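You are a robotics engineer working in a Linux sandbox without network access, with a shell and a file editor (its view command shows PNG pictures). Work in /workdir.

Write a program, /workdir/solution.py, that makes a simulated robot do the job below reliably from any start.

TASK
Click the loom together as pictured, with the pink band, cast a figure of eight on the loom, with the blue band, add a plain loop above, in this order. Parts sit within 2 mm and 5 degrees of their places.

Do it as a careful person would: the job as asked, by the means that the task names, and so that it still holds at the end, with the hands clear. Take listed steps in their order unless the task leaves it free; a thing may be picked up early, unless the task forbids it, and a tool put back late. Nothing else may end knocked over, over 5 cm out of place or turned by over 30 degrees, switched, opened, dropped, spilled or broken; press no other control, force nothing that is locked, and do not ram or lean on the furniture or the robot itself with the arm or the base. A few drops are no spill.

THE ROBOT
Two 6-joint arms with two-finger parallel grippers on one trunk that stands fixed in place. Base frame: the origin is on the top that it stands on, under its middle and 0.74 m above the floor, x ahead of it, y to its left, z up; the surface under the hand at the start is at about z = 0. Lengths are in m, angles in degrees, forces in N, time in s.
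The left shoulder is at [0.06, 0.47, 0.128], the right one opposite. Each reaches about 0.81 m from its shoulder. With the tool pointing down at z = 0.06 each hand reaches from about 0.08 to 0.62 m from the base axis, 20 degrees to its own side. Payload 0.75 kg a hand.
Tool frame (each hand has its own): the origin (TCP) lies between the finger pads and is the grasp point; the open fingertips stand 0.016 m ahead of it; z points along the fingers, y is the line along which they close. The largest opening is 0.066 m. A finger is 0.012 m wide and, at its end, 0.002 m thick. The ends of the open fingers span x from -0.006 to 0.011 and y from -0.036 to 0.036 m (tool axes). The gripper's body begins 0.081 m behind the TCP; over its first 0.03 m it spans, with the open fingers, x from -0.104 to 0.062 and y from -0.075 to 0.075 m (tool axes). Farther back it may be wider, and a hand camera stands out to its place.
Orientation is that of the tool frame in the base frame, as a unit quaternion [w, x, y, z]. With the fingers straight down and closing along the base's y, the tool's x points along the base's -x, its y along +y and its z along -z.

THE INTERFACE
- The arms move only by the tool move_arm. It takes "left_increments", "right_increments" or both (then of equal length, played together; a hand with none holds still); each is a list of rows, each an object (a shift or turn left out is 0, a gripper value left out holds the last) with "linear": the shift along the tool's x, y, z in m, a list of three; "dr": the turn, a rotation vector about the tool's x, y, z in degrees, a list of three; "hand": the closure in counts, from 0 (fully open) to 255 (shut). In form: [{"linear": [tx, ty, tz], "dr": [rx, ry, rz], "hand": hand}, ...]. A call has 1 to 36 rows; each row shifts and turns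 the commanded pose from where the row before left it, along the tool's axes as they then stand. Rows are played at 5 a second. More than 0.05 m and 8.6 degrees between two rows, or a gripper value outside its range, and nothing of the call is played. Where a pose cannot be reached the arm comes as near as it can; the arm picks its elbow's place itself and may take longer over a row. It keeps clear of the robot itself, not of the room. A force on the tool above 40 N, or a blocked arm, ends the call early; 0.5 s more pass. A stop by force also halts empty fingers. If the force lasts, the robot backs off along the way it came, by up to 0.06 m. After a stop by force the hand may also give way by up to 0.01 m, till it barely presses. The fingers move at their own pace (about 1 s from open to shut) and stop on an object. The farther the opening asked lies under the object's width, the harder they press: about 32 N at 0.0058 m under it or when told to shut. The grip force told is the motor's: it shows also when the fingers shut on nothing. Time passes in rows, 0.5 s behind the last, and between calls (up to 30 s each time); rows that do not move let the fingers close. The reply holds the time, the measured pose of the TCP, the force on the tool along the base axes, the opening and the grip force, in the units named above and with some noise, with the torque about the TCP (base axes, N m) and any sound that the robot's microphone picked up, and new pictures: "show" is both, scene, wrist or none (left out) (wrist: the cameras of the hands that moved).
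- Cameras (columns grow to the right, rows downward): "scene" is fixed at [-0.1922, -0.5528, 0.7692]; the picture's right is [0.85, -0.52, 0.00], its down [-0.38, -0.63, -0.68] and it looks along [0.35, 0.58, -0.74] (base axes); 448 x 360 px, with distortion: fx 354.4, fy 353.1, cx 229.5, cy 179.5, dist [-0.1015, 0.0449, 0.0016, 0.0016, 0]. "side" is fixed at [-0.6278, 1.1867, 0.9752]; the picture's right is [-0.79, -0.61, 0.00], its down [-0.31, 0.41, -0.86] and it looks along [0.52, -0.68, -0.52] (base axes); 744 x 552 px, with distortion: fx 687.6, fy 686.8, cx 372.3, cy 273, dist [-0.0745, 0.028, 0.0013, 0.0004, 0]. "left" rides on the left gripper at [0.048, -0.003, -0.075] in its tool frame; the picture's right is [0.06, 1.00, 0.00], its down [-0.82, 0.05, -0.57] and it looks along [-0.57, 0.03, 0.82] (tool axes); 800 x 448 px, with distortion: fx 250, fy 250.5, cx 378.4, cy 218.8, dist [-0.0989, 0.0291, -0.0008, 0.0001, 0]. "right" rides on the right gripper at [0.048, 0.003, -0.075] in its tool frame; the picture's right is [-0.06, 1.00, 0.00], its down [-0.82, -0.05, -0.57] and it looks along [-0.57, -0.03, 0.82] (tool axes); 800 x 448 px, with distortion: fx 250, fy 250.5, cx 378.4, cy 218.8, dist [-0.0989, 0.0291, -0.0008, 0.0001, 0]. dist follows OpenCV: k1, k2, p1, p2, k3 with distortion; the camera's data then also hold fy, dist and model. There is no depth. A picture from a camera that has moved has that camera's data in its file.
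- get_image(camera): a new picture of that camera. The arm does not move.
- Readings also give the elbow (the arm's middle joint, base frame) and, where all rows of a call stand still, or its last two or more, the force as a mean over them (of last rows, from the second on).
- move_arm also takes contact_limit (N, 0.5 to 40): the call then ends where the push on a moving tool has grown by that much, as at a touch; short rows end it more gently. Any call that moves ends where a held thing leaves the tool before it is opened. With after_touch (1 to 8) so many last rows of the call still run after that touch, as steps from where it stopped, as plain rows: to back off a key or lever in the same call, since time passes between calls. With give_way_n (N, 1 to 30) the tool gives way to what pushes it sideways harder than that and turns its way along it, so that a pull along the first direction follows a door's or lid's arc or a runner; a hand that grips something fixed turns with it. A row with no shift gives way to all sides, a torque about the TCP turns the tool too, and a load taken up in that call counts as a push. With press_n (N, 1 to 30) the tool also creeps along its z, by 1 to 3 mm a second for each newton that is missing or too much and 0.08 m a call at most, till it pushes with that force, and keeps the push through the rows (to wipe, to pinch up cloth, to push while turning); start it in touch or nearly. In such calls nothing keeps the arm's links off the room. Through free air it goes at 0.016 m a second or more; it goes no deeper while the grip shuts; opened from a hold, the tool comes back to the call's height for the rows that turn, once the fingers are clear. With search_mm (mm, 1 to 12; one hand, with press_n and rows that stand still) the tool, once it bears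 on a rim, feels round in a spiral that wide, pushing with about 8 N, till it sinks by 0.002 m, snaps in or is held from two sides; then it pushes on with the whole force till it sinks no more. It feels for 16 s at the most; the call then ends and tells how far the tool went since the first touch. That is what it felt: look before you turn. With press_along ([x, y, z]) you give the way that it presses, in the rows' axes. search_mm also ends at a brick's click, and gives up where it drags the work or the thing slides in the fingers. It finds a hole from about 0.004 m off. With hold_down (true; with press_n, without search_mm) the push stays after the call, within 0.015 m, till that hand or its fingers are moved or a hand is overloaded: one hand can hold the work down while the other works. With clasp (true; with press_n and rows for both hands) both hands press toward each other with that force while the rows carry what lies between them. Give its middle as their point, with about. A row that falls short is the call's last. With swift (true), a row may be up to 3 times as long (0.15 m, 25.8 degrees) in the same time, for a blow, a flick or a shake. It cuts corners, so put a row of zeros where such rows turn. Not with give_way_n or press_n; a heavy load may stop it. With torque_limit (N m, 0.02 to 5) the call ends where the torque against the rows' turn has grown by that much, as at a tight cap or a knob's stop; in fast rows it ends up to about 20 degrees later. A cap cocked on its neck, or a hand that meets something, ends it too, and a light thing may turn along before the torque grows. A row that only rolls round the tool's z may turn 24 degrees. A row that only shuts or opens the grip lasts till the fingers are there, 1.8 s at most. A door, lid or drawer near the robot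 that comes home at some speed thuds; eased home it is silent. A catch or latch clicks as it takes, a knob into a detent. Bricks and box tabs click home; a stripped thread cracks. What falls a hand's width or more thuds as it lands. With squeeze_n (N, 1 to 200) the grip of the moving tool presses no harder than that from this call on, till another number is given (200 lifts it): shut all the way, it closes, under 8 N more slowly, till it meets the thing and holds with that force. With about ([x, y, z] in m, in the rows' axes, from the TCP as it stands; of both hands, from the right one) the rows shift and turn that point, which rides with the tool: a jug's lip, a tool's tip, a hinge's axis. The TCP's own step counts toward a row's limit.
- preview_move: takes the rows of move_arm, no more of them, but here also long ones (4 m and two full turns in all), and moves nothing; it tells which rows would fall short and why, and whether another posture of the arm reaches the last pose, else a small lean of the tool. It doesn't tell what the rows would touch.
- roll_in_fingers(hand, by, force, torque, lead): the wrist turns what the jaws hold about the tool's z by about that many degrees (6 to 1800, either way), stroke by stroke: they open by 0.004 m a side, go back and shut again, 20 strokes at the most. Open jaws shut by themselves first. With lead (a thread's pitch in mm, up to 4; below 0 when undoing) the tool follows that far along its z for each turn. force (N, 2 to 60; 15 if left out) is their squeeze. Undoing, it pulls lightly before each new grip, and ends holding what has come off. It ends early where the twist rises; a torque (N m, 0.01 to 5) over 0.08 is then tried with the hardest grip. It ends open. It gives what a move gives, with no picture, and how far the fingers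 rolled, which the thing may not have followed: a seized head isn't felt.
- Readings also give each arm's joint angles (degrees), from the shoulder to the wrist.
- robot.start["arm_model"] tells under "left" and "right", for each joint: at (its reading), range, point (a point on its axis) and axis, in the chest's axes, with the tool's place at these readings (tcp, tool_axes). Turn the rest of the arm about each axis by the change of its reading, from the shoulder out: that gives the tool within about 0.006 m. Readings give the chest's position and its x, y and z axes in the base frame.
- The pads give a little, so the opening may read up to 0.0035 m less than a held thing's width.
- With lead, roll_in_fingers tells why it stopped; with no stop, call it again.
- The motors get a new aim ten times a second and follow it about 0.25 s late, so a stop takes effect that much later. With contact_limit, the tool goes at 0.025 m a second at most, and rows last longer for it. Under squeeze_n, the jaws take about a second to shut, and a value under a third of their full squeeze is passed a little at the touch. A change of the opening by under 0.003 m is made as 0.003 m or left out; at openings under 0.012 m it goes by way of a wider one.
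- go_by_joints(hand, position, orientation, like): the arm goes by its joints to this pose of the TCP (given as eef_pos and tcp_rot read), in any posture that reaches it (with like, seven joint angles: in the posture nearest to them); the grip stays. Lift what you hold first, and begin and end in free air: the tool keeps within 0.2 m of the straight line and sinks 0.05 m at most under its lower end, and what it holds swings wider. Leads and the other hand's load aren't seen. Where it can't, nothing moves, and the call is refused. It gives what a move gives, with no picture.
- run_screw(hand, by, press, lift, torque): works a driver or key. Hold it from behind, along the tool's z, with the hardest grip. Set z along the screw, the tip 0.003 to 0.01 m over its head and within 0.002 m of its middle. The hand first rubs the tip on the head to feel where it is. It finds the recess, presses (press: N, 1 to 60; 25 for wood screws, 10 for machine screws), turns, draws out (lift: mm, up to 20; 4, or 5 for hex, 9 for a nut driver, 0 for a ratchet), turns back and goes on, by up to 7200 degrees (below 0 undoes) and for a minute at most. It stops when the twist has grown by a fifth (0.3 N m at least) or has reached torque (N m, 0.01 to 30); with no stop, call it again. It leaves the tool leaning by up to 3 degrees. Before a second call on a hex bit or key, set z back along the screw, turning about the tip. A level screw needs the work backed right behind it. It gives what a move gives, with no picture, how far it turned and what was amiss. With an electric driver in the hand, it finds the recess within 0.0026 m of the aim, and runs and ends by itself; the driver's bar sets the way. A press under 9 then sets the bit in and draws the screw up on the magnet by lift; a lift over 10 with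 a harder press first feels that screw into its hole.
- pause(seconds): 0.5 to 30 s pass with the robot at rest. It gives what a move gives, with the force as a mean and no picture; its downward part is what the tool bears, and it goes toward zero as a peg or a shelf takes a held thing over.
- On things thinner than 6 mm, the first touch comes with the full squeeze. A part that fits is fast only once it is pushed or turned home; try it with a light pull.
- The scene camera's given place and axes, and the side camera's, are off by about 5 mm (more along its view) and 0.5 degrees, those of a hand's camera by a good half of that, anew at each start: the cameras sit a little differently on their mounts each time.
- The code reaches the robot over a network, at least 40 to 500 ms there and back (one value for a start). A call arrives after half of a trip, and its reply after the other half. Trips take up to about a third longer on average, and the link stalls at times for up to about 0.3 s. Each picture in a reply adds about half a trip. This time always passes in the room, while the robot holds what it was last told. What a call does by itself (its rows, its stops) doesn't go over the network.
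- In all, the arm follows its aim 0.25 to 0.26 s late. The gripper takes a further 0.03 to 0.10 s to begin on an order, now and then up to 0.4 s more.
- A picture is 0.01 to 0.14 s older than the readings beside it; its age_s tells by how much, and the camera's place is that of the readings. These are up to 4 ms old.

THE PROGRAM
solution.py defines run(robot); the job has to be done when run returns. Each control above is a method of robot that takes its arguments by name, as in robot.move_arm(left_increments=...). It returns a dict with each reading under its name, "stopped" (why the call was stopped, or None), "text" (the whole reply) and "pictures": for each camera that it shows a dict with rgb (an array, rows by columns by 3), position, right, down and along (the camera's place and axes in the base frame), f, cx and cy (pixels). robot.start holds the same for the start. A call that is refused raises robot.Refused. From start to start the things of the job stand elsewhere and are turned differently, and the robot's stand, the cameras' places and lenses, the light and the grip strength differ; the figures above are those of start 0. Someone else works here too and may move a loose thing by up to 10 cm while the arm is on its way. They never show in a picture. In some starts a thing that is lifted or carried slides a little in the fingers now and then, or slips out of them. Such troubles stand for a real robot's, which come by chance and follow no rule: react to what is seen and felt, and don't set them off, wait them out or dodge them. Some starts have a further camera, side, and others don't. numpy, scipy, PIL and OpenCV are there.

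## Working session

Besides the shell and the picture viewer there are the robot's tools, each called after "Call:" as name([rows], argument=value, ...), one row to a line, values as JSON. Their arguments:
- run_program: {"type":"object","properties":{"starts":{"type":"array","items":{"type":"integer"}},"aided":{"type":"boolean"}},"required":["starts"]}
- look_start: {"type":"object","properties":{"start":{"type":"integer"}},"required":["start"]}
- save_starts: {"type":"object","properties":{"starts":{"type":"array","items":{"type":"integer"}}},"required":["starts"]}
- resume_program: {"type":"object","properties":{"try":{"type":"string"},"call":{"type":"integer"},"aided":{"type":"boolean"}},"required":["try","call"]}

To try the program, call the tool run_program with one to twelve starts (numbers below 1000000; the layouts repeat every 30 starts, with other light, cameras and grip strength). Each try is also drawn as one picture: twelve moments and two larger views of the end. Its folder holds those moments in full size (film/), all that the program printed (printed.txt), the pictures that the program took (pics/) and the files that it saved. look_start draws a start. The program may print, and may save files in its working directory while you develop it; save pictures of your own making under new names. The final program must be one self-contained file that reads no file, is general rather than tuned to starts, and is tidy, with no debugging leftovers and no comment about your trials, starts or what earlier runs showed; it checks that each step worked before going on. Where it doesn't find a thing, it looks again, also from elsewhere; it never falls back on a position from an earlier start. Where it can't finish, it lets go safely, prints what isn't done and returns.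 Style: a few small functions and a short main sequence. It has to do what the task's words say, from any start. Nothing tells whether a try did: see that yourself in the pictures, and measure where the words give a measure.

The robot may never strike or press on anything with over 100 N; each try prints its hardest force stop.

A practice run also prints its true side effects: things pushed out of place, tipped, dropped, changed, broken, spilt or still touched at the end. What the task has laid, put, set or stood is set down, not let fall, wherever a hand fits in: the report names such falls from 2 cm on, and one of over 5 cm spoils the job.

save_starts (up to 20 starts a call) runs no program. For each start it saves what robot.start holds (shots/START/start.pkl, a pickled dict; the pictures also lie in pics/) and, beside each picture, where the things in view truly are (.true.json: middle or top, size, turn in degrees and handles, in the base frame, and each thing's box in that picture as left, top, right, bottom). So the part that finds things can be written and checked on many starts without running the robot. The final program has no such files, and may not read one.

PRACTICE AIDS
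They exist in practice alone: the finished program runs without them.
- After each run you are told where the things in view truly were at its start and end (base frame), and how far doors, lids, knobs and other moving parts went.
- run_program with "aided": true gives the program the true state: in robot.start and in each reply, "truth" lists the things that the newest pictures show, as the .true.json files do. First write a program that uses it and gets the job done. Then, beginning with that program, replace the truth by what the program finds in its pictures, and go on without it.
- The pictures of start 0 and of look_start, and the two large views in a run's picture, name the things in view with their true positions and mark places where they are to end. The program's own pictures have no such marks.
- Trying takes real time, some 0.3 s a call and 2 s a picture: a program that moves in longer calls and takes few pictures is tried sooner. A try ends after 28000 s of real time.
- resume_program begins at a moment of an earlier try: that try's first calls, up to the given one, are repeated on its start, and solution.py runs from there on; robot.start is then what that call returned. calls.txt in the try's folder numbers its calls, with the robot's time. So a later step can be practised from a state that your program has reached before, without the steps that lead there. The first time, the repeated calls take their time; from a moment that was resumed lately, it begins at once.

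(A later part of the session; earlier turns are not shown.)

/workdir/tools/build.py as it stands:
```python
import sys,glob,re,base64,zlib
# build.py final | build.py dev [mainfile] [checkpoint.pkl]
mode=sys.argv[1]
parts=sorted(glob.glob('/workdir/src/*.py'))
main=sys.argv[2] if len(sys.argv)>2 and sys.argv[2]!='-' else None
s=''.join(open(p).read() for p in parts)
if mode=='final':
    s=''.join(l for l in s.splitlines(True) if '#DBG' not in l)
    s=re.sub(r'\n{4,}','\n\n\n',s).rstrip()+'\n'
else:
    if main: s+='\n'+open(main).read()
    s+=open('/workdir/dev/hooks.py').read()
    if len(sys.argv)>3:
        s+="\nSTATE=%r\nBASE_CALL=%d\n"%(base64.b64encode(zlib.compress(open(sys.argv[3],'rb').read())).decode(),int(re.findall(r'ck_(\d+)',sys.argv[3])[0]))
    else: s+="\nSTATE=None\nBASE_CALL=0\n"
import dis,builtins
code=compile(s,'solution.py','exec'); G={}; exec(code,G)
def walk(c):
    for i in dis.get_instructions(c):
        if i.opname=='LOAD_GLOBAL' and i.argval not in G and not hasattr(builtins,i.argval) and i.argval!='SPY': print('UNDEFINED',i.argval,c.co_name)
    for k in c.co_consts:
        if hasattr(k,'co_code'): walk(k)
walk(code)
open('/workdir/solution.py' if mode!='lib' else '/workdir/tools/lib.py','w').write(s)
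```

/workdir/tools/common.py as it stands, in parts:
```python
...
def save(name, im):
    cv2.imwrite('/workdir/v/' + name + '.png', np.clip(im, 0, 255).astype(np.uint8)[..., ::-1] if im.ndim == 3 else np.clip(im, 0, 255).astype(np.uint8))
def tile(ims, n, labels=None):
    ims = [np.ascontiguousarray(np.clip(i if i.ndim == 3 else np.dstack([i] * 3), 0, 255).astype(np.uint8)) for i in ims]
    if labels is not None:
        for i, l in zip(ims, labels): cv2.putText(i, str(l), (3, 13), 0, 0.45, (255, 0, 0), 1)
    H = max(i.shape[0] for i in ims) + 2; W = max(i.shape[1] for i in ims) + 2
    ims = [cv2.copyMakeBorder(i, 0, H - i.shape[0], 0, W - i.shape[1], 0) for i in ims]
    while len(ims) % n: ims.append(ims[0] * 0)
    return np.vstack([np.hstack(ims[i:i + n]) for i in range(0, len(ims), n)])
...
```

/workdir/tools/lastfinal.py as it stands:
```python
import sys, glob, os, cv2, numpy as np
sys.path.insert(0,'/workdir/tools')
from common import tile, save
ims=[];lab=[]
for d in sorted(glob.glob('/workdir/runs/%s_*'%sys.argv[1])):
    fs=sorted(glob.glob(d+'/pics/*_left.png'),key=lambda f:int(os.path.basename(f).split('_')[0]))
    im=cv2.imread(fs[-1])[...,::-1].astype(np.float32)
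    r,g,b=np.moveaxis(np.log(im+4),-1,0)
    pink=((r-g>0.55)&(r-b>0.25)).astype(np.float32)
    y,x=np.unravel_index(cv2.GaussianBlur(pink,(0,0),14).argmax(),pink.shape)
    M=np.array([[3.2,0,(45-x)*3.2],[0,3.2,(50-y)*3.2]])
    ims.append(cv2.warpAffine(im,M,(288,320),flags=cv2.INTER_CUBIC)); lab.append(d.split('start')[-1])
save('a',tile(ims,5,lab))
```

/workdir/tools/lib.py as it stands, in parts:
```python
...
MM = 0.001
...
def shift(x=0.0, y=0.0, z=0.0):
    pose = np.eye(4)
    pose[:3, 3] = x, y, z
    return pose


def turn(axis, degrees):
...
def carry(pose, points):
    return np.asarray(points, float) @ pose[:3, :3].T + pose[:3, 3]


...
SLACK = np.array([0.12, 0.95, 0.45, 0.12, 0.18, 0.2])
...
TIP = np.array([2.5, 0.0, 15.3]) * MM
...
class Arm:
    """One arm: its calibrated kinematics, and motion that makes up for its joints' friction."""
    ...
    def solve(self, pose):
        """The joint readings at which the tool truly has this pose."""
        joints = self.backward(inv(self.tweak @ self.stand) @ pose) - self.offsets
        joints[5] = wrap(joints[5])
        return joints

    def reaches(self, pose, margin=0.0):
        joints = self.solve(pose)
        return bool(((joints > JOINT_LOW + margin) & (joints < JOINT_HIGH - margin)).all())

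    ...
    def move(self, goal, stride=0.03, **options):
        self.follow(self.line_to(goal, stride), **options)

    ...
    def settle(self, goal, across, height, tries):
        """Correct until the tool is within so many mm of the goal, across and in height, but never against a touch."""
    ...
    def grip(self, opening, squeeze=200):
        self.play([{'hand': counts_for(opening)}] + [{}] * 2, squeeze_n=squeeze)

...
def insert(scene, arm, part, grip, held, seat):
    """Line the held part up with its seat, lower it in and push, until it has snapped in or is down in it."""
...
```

```bash
cd /workdir; python tools/lastfinal.py 067; cat /tmp/m.py; ls runs/067_start120; ls runs/067_start120/pics | tail -30; tail -60 runs/067_start120/calls.txt | cut -c1-200
```

```text
import sys, glob, os, cv2, numpy as np
sys.path.insert(0,'/workdir/tools')
from common import tile, save
d='/workdir/runs/'+sys.argv[1]; a,b=int(sys.argv[2]),int(sys.argv[3])
fs=[f for f in sorted(glob.glob(d+'/pics/*.png'),key=lambda f:int(os.path.basename(f).split('_')[0])) if a<=int(os.path.basename(f).split('_')[0])<=b]
ims=[];lab=[]
for f in fs:
    im=cv2.imread(f)[...,::-1].astype(np.float32)
    r,g,bb=np.moveaxis(np.log(im+4),-1,0)
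    pink=((r-g>0.55)&(r-bb>0.25)).astype(np.float32)
    y,x=np.unravel_index(cv2.GaussianBlur(pink,(0,0),14).argmax(),pink.shape) if pink.sum()>3 else (250,400)
    s=float(sys.argv[4]) if len(sys.argv)>4 else 2.4
    M=np.array([[s,0,144-x*s],[0,s,160-y*s]])
    ims.append(cv2.warpAffine(im,M,(288,320),flags=cv2.INTER_CUBIC)); lab.append(os.path.basename(f)[:-4])
save('a',tile(ims,5,lab))
calls.txt
film
film.png
pics
printed.txt
solution.py
854_left.json
854_left.png
869_left.json
869_left.png
886_left.json
886_left.png
898_left.json
898_left.png
906_left.json
906_left.png
915_right.json
915_right.png
919_right.json
919_right.png
938_right.json
938_right.png
947_left.json
947_left.png
960_left.json
960_left.png
968_left.json
968_left.png
977_left.json
977_left.png
991_left.json
991_left.png
994_left.json
994_left.png
998_left.json
998_left.png
892 1287.2 s move_arm
893 1288.3 s move_arm
894 1290.1 s move_arm
895 1291.3 s move_arm
896 1293.1 s move_arm
897 1296.2 s move_arm
898 1299.5 s move_arm
899 1302.7 s move_arm
900 1304.5 s move_arm
901 1305.7 s move_arm
902 1306.7 s move_arm
903 1307.9 s move_arm
904 1310.5 s move_arm
905 1311.8 s move_arm
906 1318.4 s move_arm
907 1319.5 s move_arm
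908 1320.7 s move_arm
909 1322.9 s move_arm
910 1323.9 s move_arm
911 1326.0 s move_arm
912 1327.7 s move_arm
913 1328.9 s move_arm
914 1330.7 s move_arm
915 1333.8 s move_arm
916 1337.0 s move_arm
917 1340.2 s move_arm
918 1341.9 s move_arm
919 1343.0 s move_arm
920 1344.3 s move_arm
921 1345.5 s move_arm
922 1346.7 s move_arm
923 1347.8 s move_arm
924 1349.0 s move_arm
925 1350.2 s move_arm
926 1351.4 s move_arm
927 1352.5 s move_arm
928 1353.7 s move_arm
929 1354.8 s move_arm
930 1356.0 s move_arm
931 1357.2 s move_arm
932 1358.1 s move_arm
933 1359.6 s move_arm
934 1361.4 s move_arm
935 1362.4 s move_arm
936 1364.5 s move_arm
937 1365.7 s move_arm
938 1367.6 s move_arm
939 1368.6 s move_arm
940 1370.9 s move_arm
941 1372.9 s move_arm
942 1373.8 s move_arm
943 1376.8 s move_arm
944 1377.8 s move_arm
945 1378.9 s move_arm
946 1379.5 s preview_move
947 1386.2 s move_arm
948 1388.4 s move_arm
949 1388.8 s preview_move
950 1393.9 s move_arm
951 1396.1 s move_arm
```

View /workdir/v/a.png

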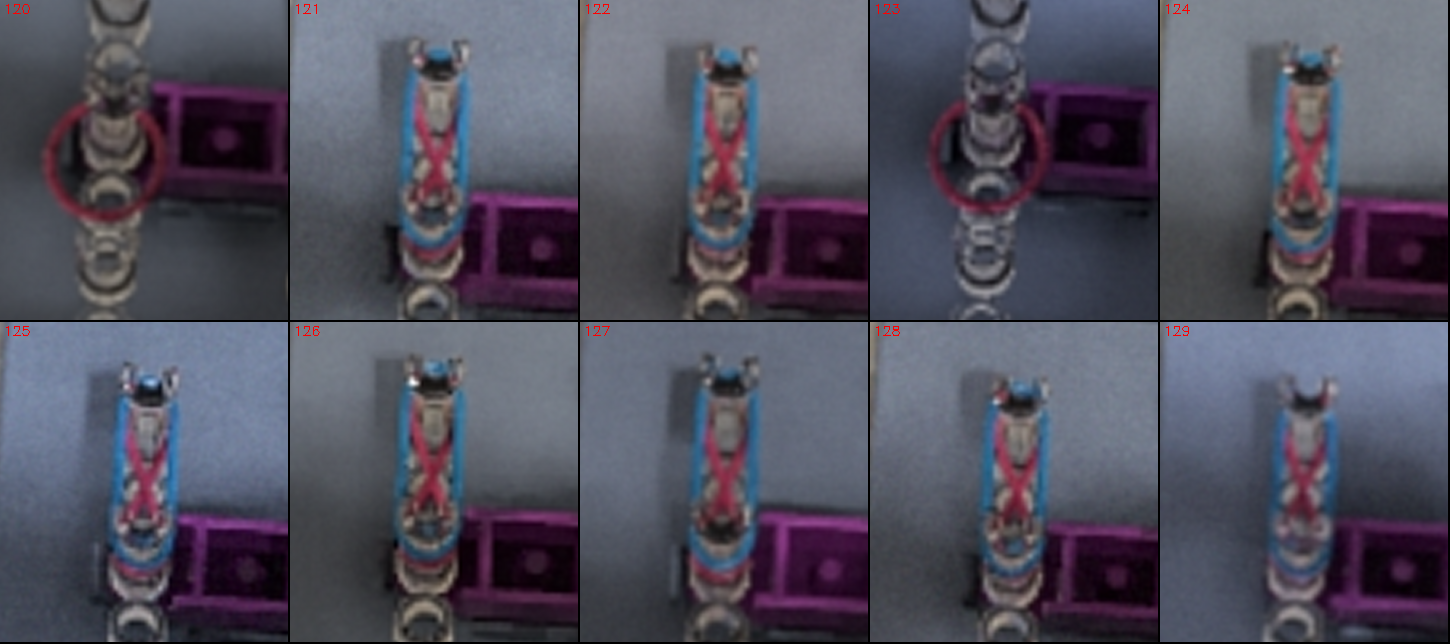

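```bash
cd /workdir; ls runs/067_start123/pics | grep png | sort -n | tail -14 | tr '\n' ' '; python /tmp/m.py 067_start120 938 1100 3.0; cp v/a.png v/b.png; n=$(ls runs/067_start123/pics | grep png | sort -n | tail -10 | head -1 | cut -d_ -f1); python /tmp/m.py 067_start123 $n 2000 3.0
```

```text
857_right.png 867_right.png 883_right.png 888_right.png 892_right.png 914_right.png 920_left.png 930_left.png 951_left.png 955_left.png 958_left.png 961_left.png 963_left.png 964_left.png 
```

View /workdir/v/b.png

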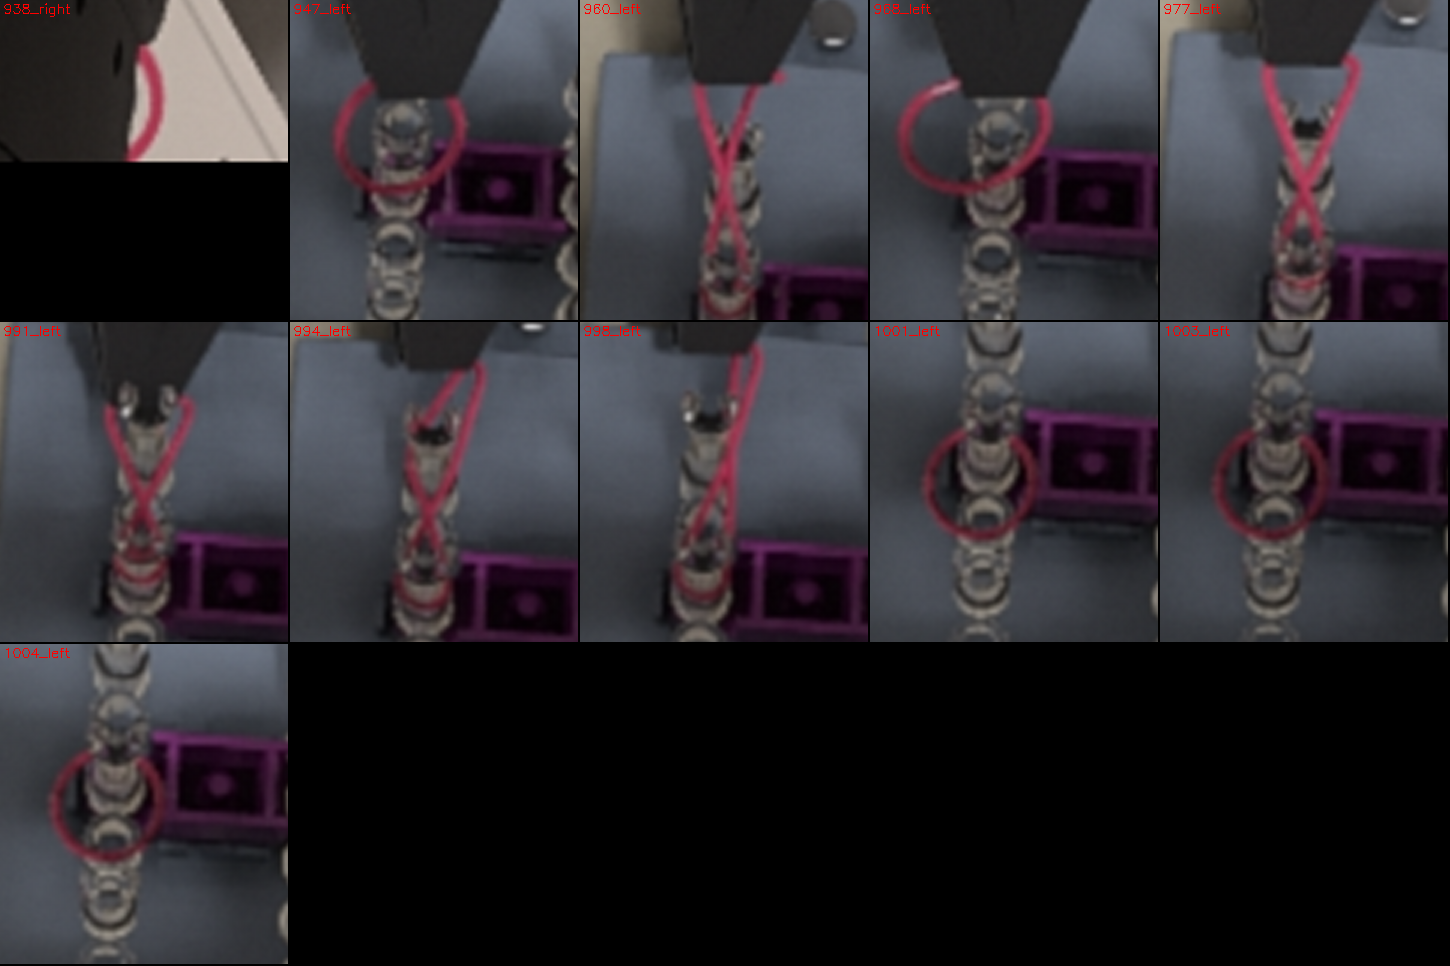

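View /workdir/v/a.png

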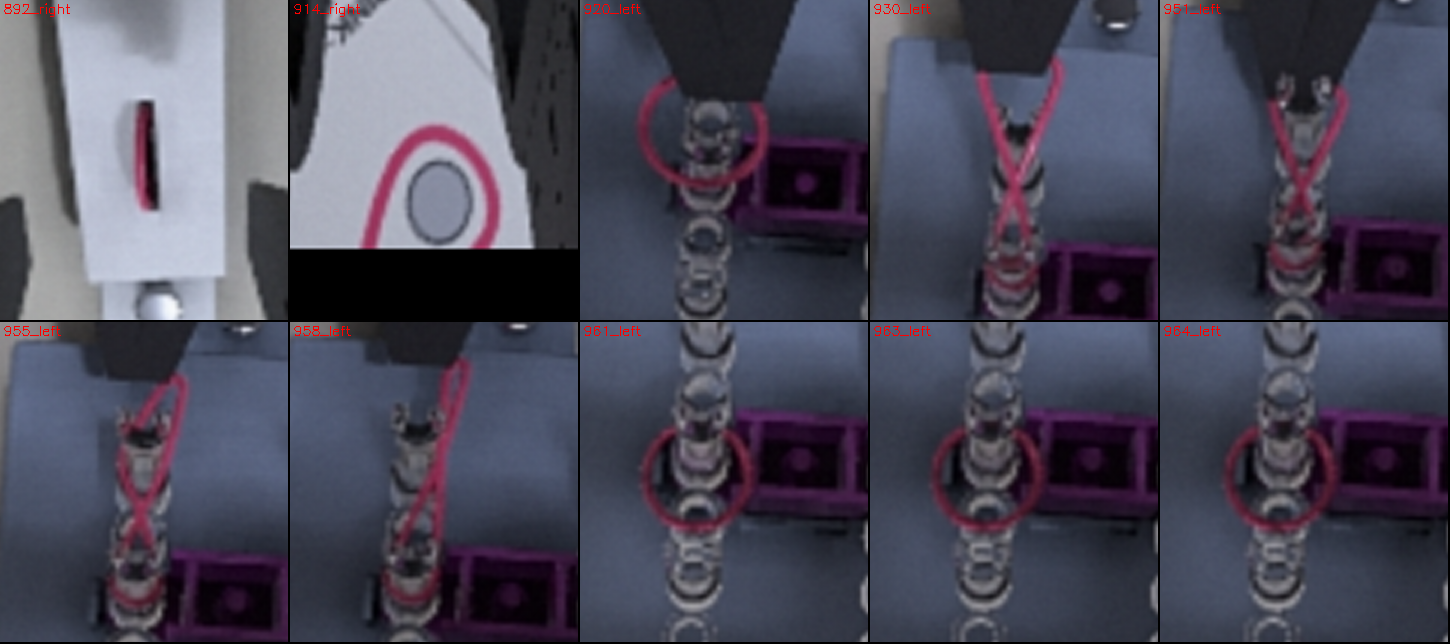

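```bash
cd /workdir; grep -l "sides .* 31 " runs/*/*.txt runs/*/*.log 2>/dev/null | wc -l; ls runs/063_*/ | head -20; ls runs | tail -50 | tr '\n' ' '
```

```text
21
runs/063_start102/:
calls.txt
ck_1031.pkl
ck_1058.pkl
ck_193.pkl
ck_266.pkl
ck_332.pkl
ck_369.pkl
ck_410.pkl
ck_483.pkl
ck_503.pkl
ck_535.pkl
ck_602.pkl
ck_661.pkl
ck_682.pkl
ck_713.pkl
ck_765.pkl
ck_817.pkl
ck_855.pkl
ck_897.pkl
053_start19 054_start20 055_start1 055_start15 055_start22 055_start23 055_start24 055_start25 055_start26 055_start27 055_start28 055_start29 056_start100 057_start100 057_start101 058_start100 059_start100 060_start100 061_start100 062_start100 063_start102 063_start103 063_start104 063_start105 063_start106 063_start107 063_start108 063_start109 064_start110 064_start111 064_start112 064_start113 064_start114 064_start115 064_start116 064_start117 064_start118 064_start119 065_start102 066_start102 067_start120 067_start121 067_start122 067_start123 067_start124 067_start125 067_start126 067_start127 067_start128 067_start129 
```

```bash
cd /workdir; for f in $(grep -l "sides .* 31 " runs/*/*.txt runs/*/*.log 2>/dev/null); do echo "$f: $(grep 'sides .* 31 ' $f | awk '{$1="";print}' | tr '\n' ';')"; done | cut -c1-260
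```

```text
runs/053_start19/dbg.txt:  l52 pink band 31 -11 1.0 [-0.4 5.2]; l53 pink band 31 -11 0.0 None; l58 blue band 31 -6 1.0 [0.6 5.4]; l59 blue band 31 -6 0.0 None;
runs/054_start20/dbg.txt:  l58 pink band 31 -11 0.0 None; l63 blue band 31 -6 1.0 [-6.6 0.2]; l64 blue band 31 -6 0.0 None;
runs/055_start1/dbg.txt:  l32 pink band 31 -11 0.0 None; l37 blue band 31 -6 0.0 None;
runs/055_start15/dbg.txt:  l46 pink band 31 -11 0.0 None; l51 blue band 31 -6 0.0 None;
runs/055_start22/dbg.txt:  l42 pink band 31 -11 0.0 None; l47 blue band 31 -6 0.0 None;
runs/055_start23/dbg.txt:  l42 pink band 31 -11 0.0 None; l47 blue band 31 -6 0.0 None;
runs/055_start24/dbg.txt:  l44 pink band 31 -11 0.0 None; l49 blue band 31 -6 0.0 None;
runs/055_start25/dbg.txt:  l43 pink band 31 -11 0.0 None; l48 blue band 31 -6 0.0 None;
runs/055_start26/dbg.txt:  l54 pink band 31 -11 0.99 [-6.6 -0.2]; l55 pink band 31 -11 0.99 [-6.4 0. ]; l56 pink band 31 -11 0.0 None; l61 blue band 31 -6 0.0 None;
runs/055_start27/dbg.txt:  l48 pink band 31 -11 0.0 None; l53 blue band 31 -6 0.0 None;
runs/055_start28/dbg.txt:  l58 pink band 31 -11 1.0 [2. 7.6]; l59 pink band 31 -11 0.0 None; l64 blue band 31 -6 0.0 None;
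runs/055_start29/dbg.txt:  l47 pink band 31 -11 0.0 None; l52 blue band 31 -6 0.0 None;
runs/057_start100/dbg.txt:  l78 pink band 31 -11 1.0 [-0.2 5. ]; l79 pink band 31 -11 0.0 None; l84 blue band 31 -6 0.0 None;
runs/057_start101/dbg.txt:  l60 pink band 31 -11 0.0 None; l65 blue band 31 -6 0.0 None;
runs/063_start102/dbg.txt:  l49 pink band 31 -11 0.0 None; l54 blue band 31 -6 0.0 None;
runs/063_start103/dbg.txt:  l71 pink band 31 -11 0.98 [-0.8 4.8]; l72 pink band 31 -11 0.0 None; l77 blue band 31 -6 0.77 [-6.6 -0.8]; l78 blue band 31 -6 0.0 None;
runs/063_start104/dbg.txt:  l43 pink band 31 -11 0.0 None; l48 blue band 31 -6 0.0 None;
runs/063_start105/dbg.txt:  l52 pink band 31 -11 0.0 None; l57 blue band 31 -6 0.0 None;
runs/063_start107/dbg.txt:  l49 pink band 31 -11 0.0 None; l59 blue band 31 -6 0.0 None;
runs/063_start108/dbg.txt:  l37 pink band 31 -11 0.0 None; l42 blue band 31 -6 0.0 None;
runs/063_start109/dbg.txt:  l62 pink band 31 -11 1.0 [0.2 5.8]; l63 pink band 31 -11 0.0 None; l68 blue band 31 -6 0.0 None;
```

```bash
cd /workdir; cat > /tmp/rel.py <<'E'
import sys, glob, os, cv2, numpy as np
sys.path.insert(0,'/workdir/tools')
from common import tile, save
# last left pictures of pink phase: find pictures of the left cam between right-hand takes
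for d in sorted(glob.glob('/workdir/runs/064_*')+glob.glob('/workdir/runs/067_*')):
    fs=sorted(glob.glob(d+'/pics/*.png'),key=lambda f:int(os.path.basename(f).split('_')[0]))
    print(d[-12:], ' '.join(os.path.basename(f)[:-4].replace('_left','L').replace('_right','R') for f in fs[-24:]))
E
python /tmp/rel.py
```

```text
064_start110 1350L 1380L 1395L 1412R 1425R 1431R 1444R 1449R 1453R 1471R 1481L 1491L 1511L 1514L 1517L 1519L 1527R 1531R 1551R 1560L 1570L 1584L 1587L 1589L
064_start111 980L 1001L 1010R 1015R 1029R 1038L 1049L 1058L 1072L 1083L 1097L 1102L 1115L 1118L 1122L 1124L 1132R 1136R 1149R 1156L 1166L 1183L 1187L 1189L
064_start112 645L 657L 673L 690L 710L 727L 738L 760R 782R 794R 799R 803R 817R 828L 836L 852L 871L 881L 894L 897L 901L 905L 908L 910L
064_start113 939L 956R 971R 997R 1012R 1027R 1042R 1055R 1061R 1065R 1082R 1092L 1099L 1114L 1117L 1119L 1127R 1131R 1147R 1155L 1163L 1181L 1184L 1186L
064_start114 1213R 1232R 1237R 1242R 1248R 1254R 1268R 1281R 1286R 1290R 1301R 1309L 1317L 1334L 1337L 1339L 1347R 1351R 1366R 1374L 1384L 1401L 1404L 1406L
064_start115 1628R 1645R 1657R 1662R 1666R 1682R 1690L 1698L 1712L 1721L 1740L 1745L 1762L 1766L 1769L 1771L 1778R 1782R 1796R 1805L 1813L 1825L 1828L 1830L
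064_start116 817L 829L 841L 850R 855R 868R 878L 889L 908L 911L 914L 916L 925R 929R 945R 952L 964L 974L 981L 994L 1006L 1019L 1023L 1025L
064_start117 1456L 1481L 1486L 1492L 1508L 1522L 1539L 1556L 1564R 1568R 1582R 1591L 1599L 1612L 1615L 1617L 1625R 1629R 1641R 1649L 1657L 1672L 1675L 1677L
064_start118 617R 629R 645R 674L 687L 713L 727L 745L 765L 780L 809L 823L 845R 858R 872R 877R 881R 896R 903L 914L 932L 939R 943R 947R
064_start119 1107R 1112R 1118R 1134R 1151R 1156R 1160R 1175R 1184L 1192L 1204L 1210L 1227L 1230L 1233L 1236L 1244R 1248R 1261R 1269L 1278L 1292L 1295L 1297L
067_start120 742R 770L 785L 800L 819L 836L 854L 869L 886L 898L 906L 915R 919R 938R 947L 960L 968L 977L 991L 994L 998L 1001L 1003L 1004L
067_start121 743R 756R 772R 789L 801L 823R 837R 854R 859R 863R 875R 881L 893L 905L 908L 910L 918R 923R 942R 950L 956L 966L 970L 972L
067_start122 814L 833L 845L 875R 888R 905R 919R 934R 939R 943R 960R 967L 978L 990L 994L 996L 1004R 1009R 1023R 1033L 1043L 1057L 1060L 1062L
067_start123 715L 736R 749R 762R 775R 788R 809R 821R 836R 849R 857R 867R 883R 888R 892R 914R 920L 930L 951L 955L 958L 961L 963L 964L
067_start124 906L 925L 940L 969R 983R 998R 1011R 1029R 1034R 1038R 1051R 1060L 1074L 1087L 1092L 1094L 1102R 1107R 1122R 1133L 1140L 1156L 1159L 1161L
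067_start125 670L 685L 700L 720L 734L 757R 775R 789R 794R 798R 814R 822L 832L 852L 855L 857L 865R 869R 887R 895L 900L 914L 917L 919L
067_start126 953L 984R 997R 1014R 1026R 1041R 1046R 1050R 1071R 1082L 1094L 1108L 1123L 1126L 1128L 1136R 1140R 1155R 1162L 1169L 1194L 1197L 1200L 1202L
067_start127 810R 836R 852R 868R 883R 892R 897R 914R 919R 923R 939R 947L 957L 971L 974L 976L 984R 989R 1005R 1015L 1021L 1041L 1044L 1046L
067_start128 938R 950R 972R 976R 994R 1004L 1021L 1031L 1049L 1052L 1064L 1067L 1069L 1078R 1082R 1097R 1105L 1112L 1132L 1135L 1140L 1143L 1146L 1149L
067_start129 959L 972L 990L 1007L 1030L 1038R 1042R 1054R 1063L 1076L 1088L 1092L 1094L 1103R 1107R 1121R 1134L 1142L 1160L 1163L 1166L 1170L 1173L 1175L
```

```bash
cd /workdir; cat > /tmp/pick.py <<'E'
import sys, glob, os, cv2, numpy as np
sys.path.insert(0,'/workdir/tools')
from common import tile, save
# args: scale cols run:n,n,n ...
s=float(sys.argv[1]); cols=int(sys.argv[2]); ims=[];lab=[]
for a in sys.argv[3:]:
    run,ns=a.split(':'); d=glob.glob('/workdir/runs/%s_start%s'%tuple(run.split('/')))[0]
    c=None
    for n in ns.split(','):
        im=cv2.imread(d+'/pics/%s_left.png'%n)[...,::-1].astype(np.float32)
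        r,g,bb=np.moveaxis(np.log(im+4),-1,0)
        pink=((r-g>0.55)&(r-bb>0.25)).astype(np.float32)
        if c is None: c=np.unravel_index(cv2.GaussianBlur(pink,(0,0),14).argmax(),pink.shape)
        y,x=c
        W,H=int(64*s),int(104*s)
        M=np.array([[s,0,W/2-x*s],[0,s,H*0.66-y*s]])
        ims.append(cv2.warpAffine(im,M,(W,H),flags=cv2.INTER_CUBIC)); lab.append(run.split('/')[1]+' '+n)
save('a',tile(ims,cols,lab))
E
python /tmp/pick.py 2.8 8 064/110:1511,1514,1517 064/111:1115,1118,1122 064/112:894,897,901,905 064/115:1762,1766,1769 064/116:908,911,914 064/119:1227,1230,1233 067/126:1194,1197,1200 067/128:1132,1135,1140,1143,1146 067/129:1160,1163,1166,1170,1173
```

```text
(no output)
```

View /workdir/v/a.png

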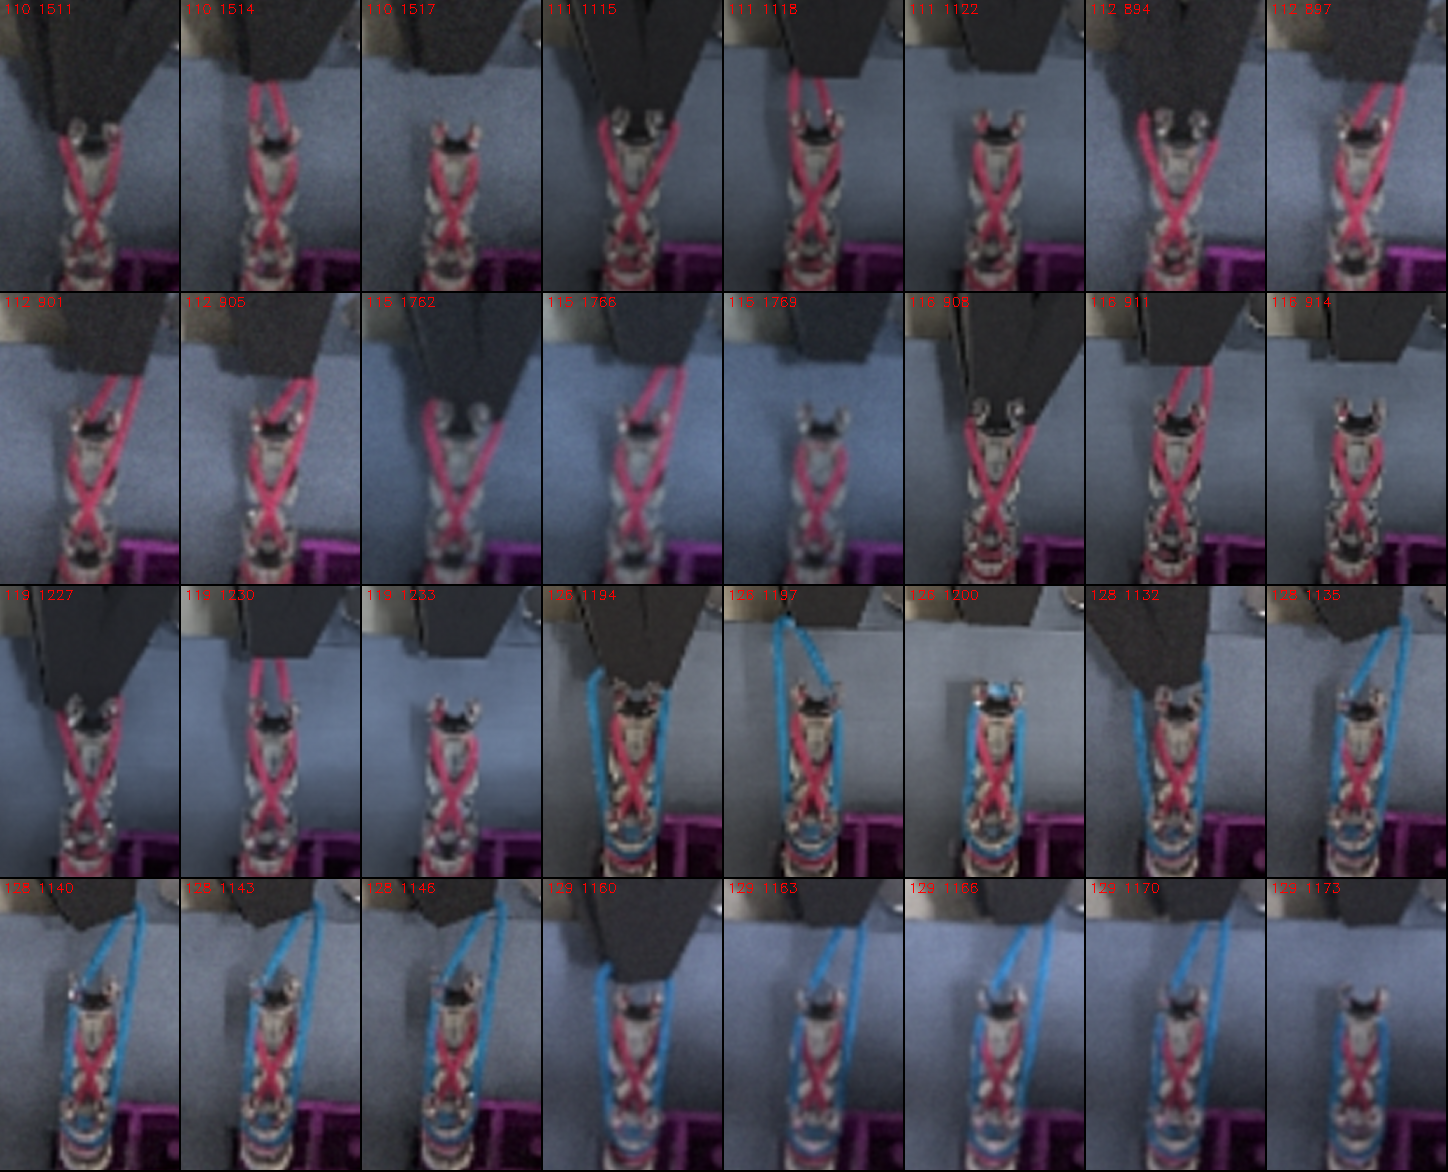

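```bash
cd /workdir; sed -i 's/W,H=int(64\*s),int(104\*s)/W,H=int(56*s),int(90*s)/; s/H\*0.66/H*0.72/' /tmp/pick.py; python /tmp/pick.py 5.6 5 067/120:977,991,994,998 064/112:897 067/123:930,951,955,958 064/112:894
```

```text
(no output)
```

View /workdir/v/a.png

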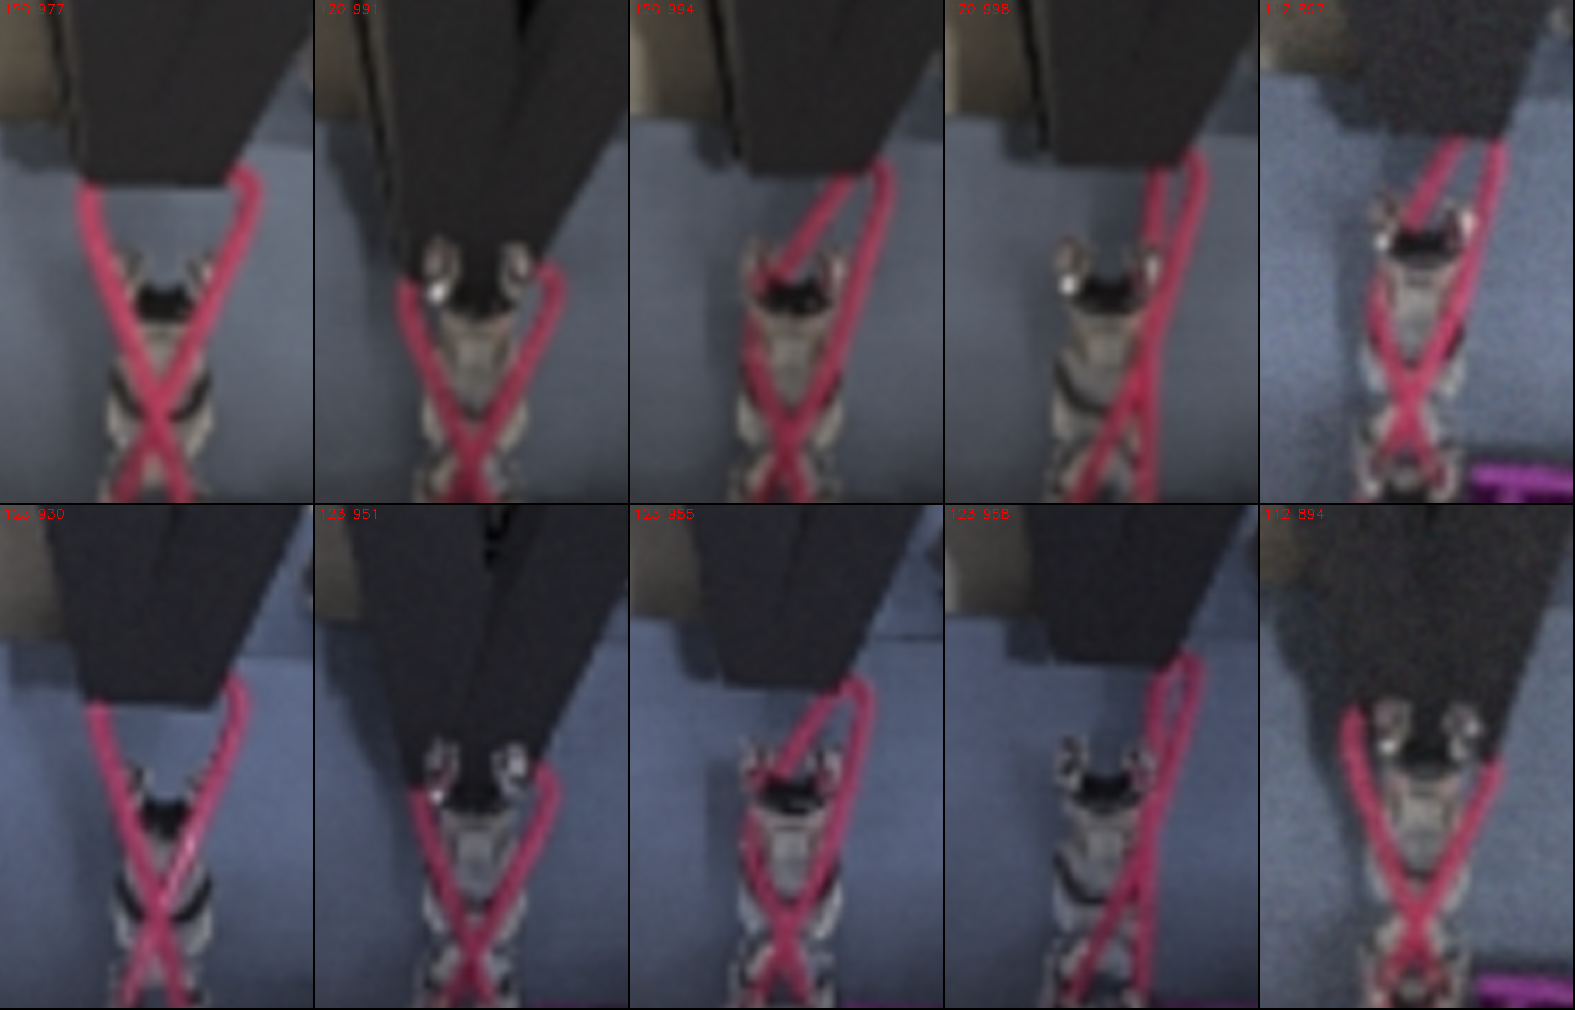

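```bash
cd /workdir; cat dev/hooks.py; cat runs/067_start120/pics/991_left.json | head -c 600; echo; for r in 067_start120:991 067_start123:951 067_start128:1132 067_start129:1160 064_start112:894; do d=${r%:*}; n=${r#*:}; echo $d $(ls runs/$d/pics | grep png | sort -n | tail -1) $(tail -8 runs/$d/calls.txt | tr '\n' ';'); done; grep -n "PEG_TOP *=\|PEG_TOP,\|, PEG_TOP" src/*.py | head
```

```text
# ================= dev hooks
import pickle, time, copy, traceback, base64
np.set_printoptions(precision=2, suppress=True, linewidth=200)
MOST = [6, 4200]; VAR = [0.25, 0.5, 0.5]; TRACE = []; VIEWS = []; CALLS = []; EXTRA = {}; TRUTH = []
def say(*a):
    with open('dbg.txt', 'a') as f: print(*a, file=f)
def trouble_seen(scene, arm, trouble):
    print('TROUBLE', SPY.n + BASE_CALL, trouble, 'w=%.4f' % arm.width); say('TROUBLE', SPY.n + BASE_CALL, trouble, arm.width, arm.pose[:3, 3] / MM, arm.reply['text'][-300:] if arm.reply['stopped'] else '')
    checkpoint(scene, 'trouble'); EXTRA['troubles'] = EXTRA.get('troubles', 0) + 1
    if EXTRA['troubles'] > MOST[0]: raise SystemExit('too many troubles')
class Spy:
    def __init__(s, r): s.r = r; s.start = r.start; s.Refused = r.Refused; s.n = 0; s.pics = {}; s.t = 0
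    def __getattr__(s, k):
        f = getattr(s.r, k)
        def g(**kw):
            if s.t > MOST[1]: raise SystemExit('too long')
            o = f(**kw); s.n += 1; s.t = o.get('t', s.t)
            if 'truth' in o: s.truth = o['truth']; TRUTH.append((s.n, o['truth']))
            for c in o.get('pictures', {}): s.pics[c] = s.pics.get(c, 0) + 1
            CALLS.append((k, kw, {a: b for a, b in o.items() if a not in ('pictures',)}))
            if o.get('stopped') or 'sound' in o.get('text', '') or 'heard' in o.get('text', ''):
                say('   [call %d t=%s]' % (s.n + BASE_CALL, s.t), o.get('stopped'), [l for l in o['text'].split('\n') if 'sound' in l or 'heard' in l])
            return o
        return g
def note_view(v):
    v.name = '%s%d' % (v.arm.side[0], SPY.pics[v.arm.side]); v.call = SPY.n
    VIEWS.append(v)
    if len(VIEWS) > 34: [VIEWS[-5].__dict__.pop(k, 0) for k in ('grain', 'free', 'last', 'sparkle')]
def note_calibration(scene, sights, views):
    EXTRA['sights'] = [(v.name, own, seen, w) for v, own, seen, w in sights]
def arm_state(a): return {k: v for k, v in a.__dict__.items() if k not in ('robot', 'reply', 'open_view')}
def scene_state(sc): return dict(arms=[arm_state(a) for a in sc.arms], rest={k: v for k, v in sc.__dict__.items() if k not in ('robot', 'arms', 'casting')})
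def pack(st):
    r = st['rest']; r.pop('heights'); r['failed'] = []; r['fixed'] = np.float16(r['fixed'])
    for k in ('loose', 'seated'): r[k] = [(type(p).__name__, p.__dict__) for p in r[k]]
    return st
def unpack(r):
    r['fixed'] = r['heights'] = np.float64(r['fixed'])
    for k in ('loose', 'seated'):
        L = []
        for n, d in r[k]:
            p = globals()[n].__new__(globals()[n]); p.__dict__.update(d); L.append(p)
        r[k] = L
    return r
def checkpoint(sc, name):
    say('  ck', name, SPY.n + BASE_CALL)
    pickle.dump(pack(scene_state(sc)), open('ck_%d.pkl' % (SPY.n + BASE_CALL), 'wb'))
def restore(robot):
    import zlib
    st = pickle.loads(zlib.decompress(base64.b64decode(STATE)))
    sc = Scene.__new__(Scene); sc.robot = robot; sc.__dict__.update(unpack(st['rest'])); sc.arms = []
    for d in st['arms']:
        a = Arm.__new__(Arm); a.__dict__.update(d); [a.__dict__.setdefault(*kv) for kv in (('driven', np.ones(6, bool)), ('sense', np.zeros(6)), ('slack', SLACK), ('snapped', False), ('load', NOTHING))]; a.robot = robot; a.reply = robot.start; sc.arms.append(a); a.open_view = View(a, robot.get_image(camera=a.side)['pictures'][a.side]); a.open_view.width = FULL_OPEN
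    sc.casting = None; sc.map_parts(); sc.__dict__.setdefault('failed', []); sc.__dict__.setdefault('done', len(sc.seated))
    return sc
_run = globals().get("run")
def run(robot):
    global SPY
    SPY = Spy(robot); t0 = time.process_time()
    if STATE:
        g = globals(); cls = Scene
        def make(r):
            g['Scene'] = cls; sc = restore(r); cls.prepare = lambda s: []; return sc
        if not globals().get('OWN_RESTORE'): g['Scene'] = make
    try: _run(SPY)
    except BaseException as e: say(traceback.format_exc()); print('CRASH', repr(e)[:150])
    vs = [dict({k: x for k, x in v.__dict__.items() if k not in ('picture', 'arm', 'free', 'last', 'grain', 'sparkle') and not k.startswith('_')}, arm=arm_state(v.arm)) for v in VIEWS]
    pickle.dump(dict(trace=TRACE, views=vs, calls=CALLS, extra=EXTRA, truth=TRUTH), open('log.pkl', 'wb'))
    print('cpu %.0f calls %d t %.0f' % (time.process_time() - t0, SPY.n, SPY.t))
{"position": [0.2119, -0.0719, 0.1468], "right": [-0.9903, -0.104, 0.0922], "down": [-0.1047, 0.9945, -0.0033], "along": [-0.0913, -0.013, -0.9957], "f": 250.0, "cx": 378.4, "cy": 218.8, "fy": 250.5, "dist": [-0.0989, 0.0291, -0.0008, 0.0001, 0], "model": "radial", "age_s": 0.074}
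067_start120 1004_left.png 944 1377.8 s move_arm;945 1378.9 s move_arm;946 1379.5 s preview_move;947 1386.2 s move_arm;948 1388.4 s move_arm;949 1388.8 s preview_move;950 1393.9 s move_arm;951 1396.1 s move_arm;
067_start123 964_left.png 902 1426.7 s move_arm;903 1428.0 s move_arm;904 1428.6 s preview_move;905 1435.8 s move_arm;906 1438.1 s move_arm;907 1438.5 s preview_move;908 1443.8 s move_arm;909 1446.0 s move_arm;
067_start128 1149_left.png 1087 1445.1 s move_arm;1088 1446.0 s move_arm;1089 1446.3 s preview_move;1090 1448.7 s move_arm;1091 1450.6 s move_arm;1092 1451.0 s preview_move;1093 1456.5 s move_arm;1094 1458.6 s move_arm;
067_start129 1175_left.png 1111 1524.8 s move_arm;1112 1525.7 s move_arm;1113 1526.2 s preview_move;1114 1529.4 s move_arm;1115 1531.5 s move_arm;1116 1531.9 s preview_move;1117 1536.1 s move_arm;1118 1538.2 s move_arm;
064_start112 910_left.png 852 1138.2 s move_arm;853 1139.1 s move_arm;854 1139.4 s preview_move;855 1142.2 s move_arm;856 1144.2 s move_arm;857 1144.5 s preview_move;858 1149.3 s move_arm;859 1151.3 s move_arm;
src/25_parts.py:89:PEGS, PEG_TOP, BORE = np.arange(-50, 51, 20), 23.0, 3.0
src/25_parts.py:91:                         + [(x, *size) for x in PEGS for size in ((2.6, 8.5, 21), (3.3, 21, PEG_TOP))])
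src/25_parts.py:131:    stems = np.array([[[x + aside, 0, z] for aside in (-2, 0, 2) for z in np.linspace(13, PEG_TOP, 9)] for x in PEGS])
src/25_parts.py:168:        pixels = view.project(carry(pose, (disc * [way, 1, 1] + [peg + along, aside, PEG_TOP]) * MM))[None]
src/45_search.py:165:    hull = mirrored([(x, 4.4, z) for x in (10, 32, 54) for z in (0, PEG_TOP)])
src/45_search.py:173:    crown, crown_width = (10 * MM, 0, PEG_TOP * MM), 0.0
```

```bash
cd /workdir; cat > dev/m24.py <<'E'

def run(robot):
    pics = {s: robot.get_image(camera=s)['pictures'][s] for s in ('right', 'left')}
    robot.start = dict(robot.start, pictures=pics)
    arm = Arm(robot, 'right')
    start = arm.pose; tip = carry(start, TIP); R = np.eye(4); R[:3, :3] = start[:3, :3]
    arm.sense = np.sign(arm.solve(shift(z=-0.002) @ start) - arm.joints); arm.driven[:] = True
    arm.aim = arm.joints + arm.sense * SLACK
    print('joints', arm.joints, 'z', start[:3, 2])
    def go(dx, dy, dz, roll=0, lean=0, look=True):
        goal = shift(*tip + np.array([dy, -dx, dz]) * MM) @ turn('x', lean) @ R @ turn('z', roll) @ shift(*-TIP)
        if not arm.reaches(goal): print('unreachable', dx, dy, dz, roll, lean); return
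        arm.move(goal, stride=0.005); arm.settle(goal, 1.5, 1.5, 4)
        if look: robot.get_image(camera='left')
        print((dx, dy, dz, roll, lean), (arm.pose - goal)[:3, 3] / MM, end='; ')
    arm.grip(0.004); robot.get_image(camera='left')
    for step in PLAN: go(*step)
PLAN = [(10, 0, 0), (8, 0, 0, 0, 10), (8, 0, 0), (6, 0, 0, -30), (6, 0, 0, -60), (6, 0, 0, -90), (6, 0, 0, 0), (6, 0, 0, 30), (6, 0, 0, 60), (6, 0, 0, 90)]
E
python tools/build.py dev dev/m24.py
```

```text
(no output)
```

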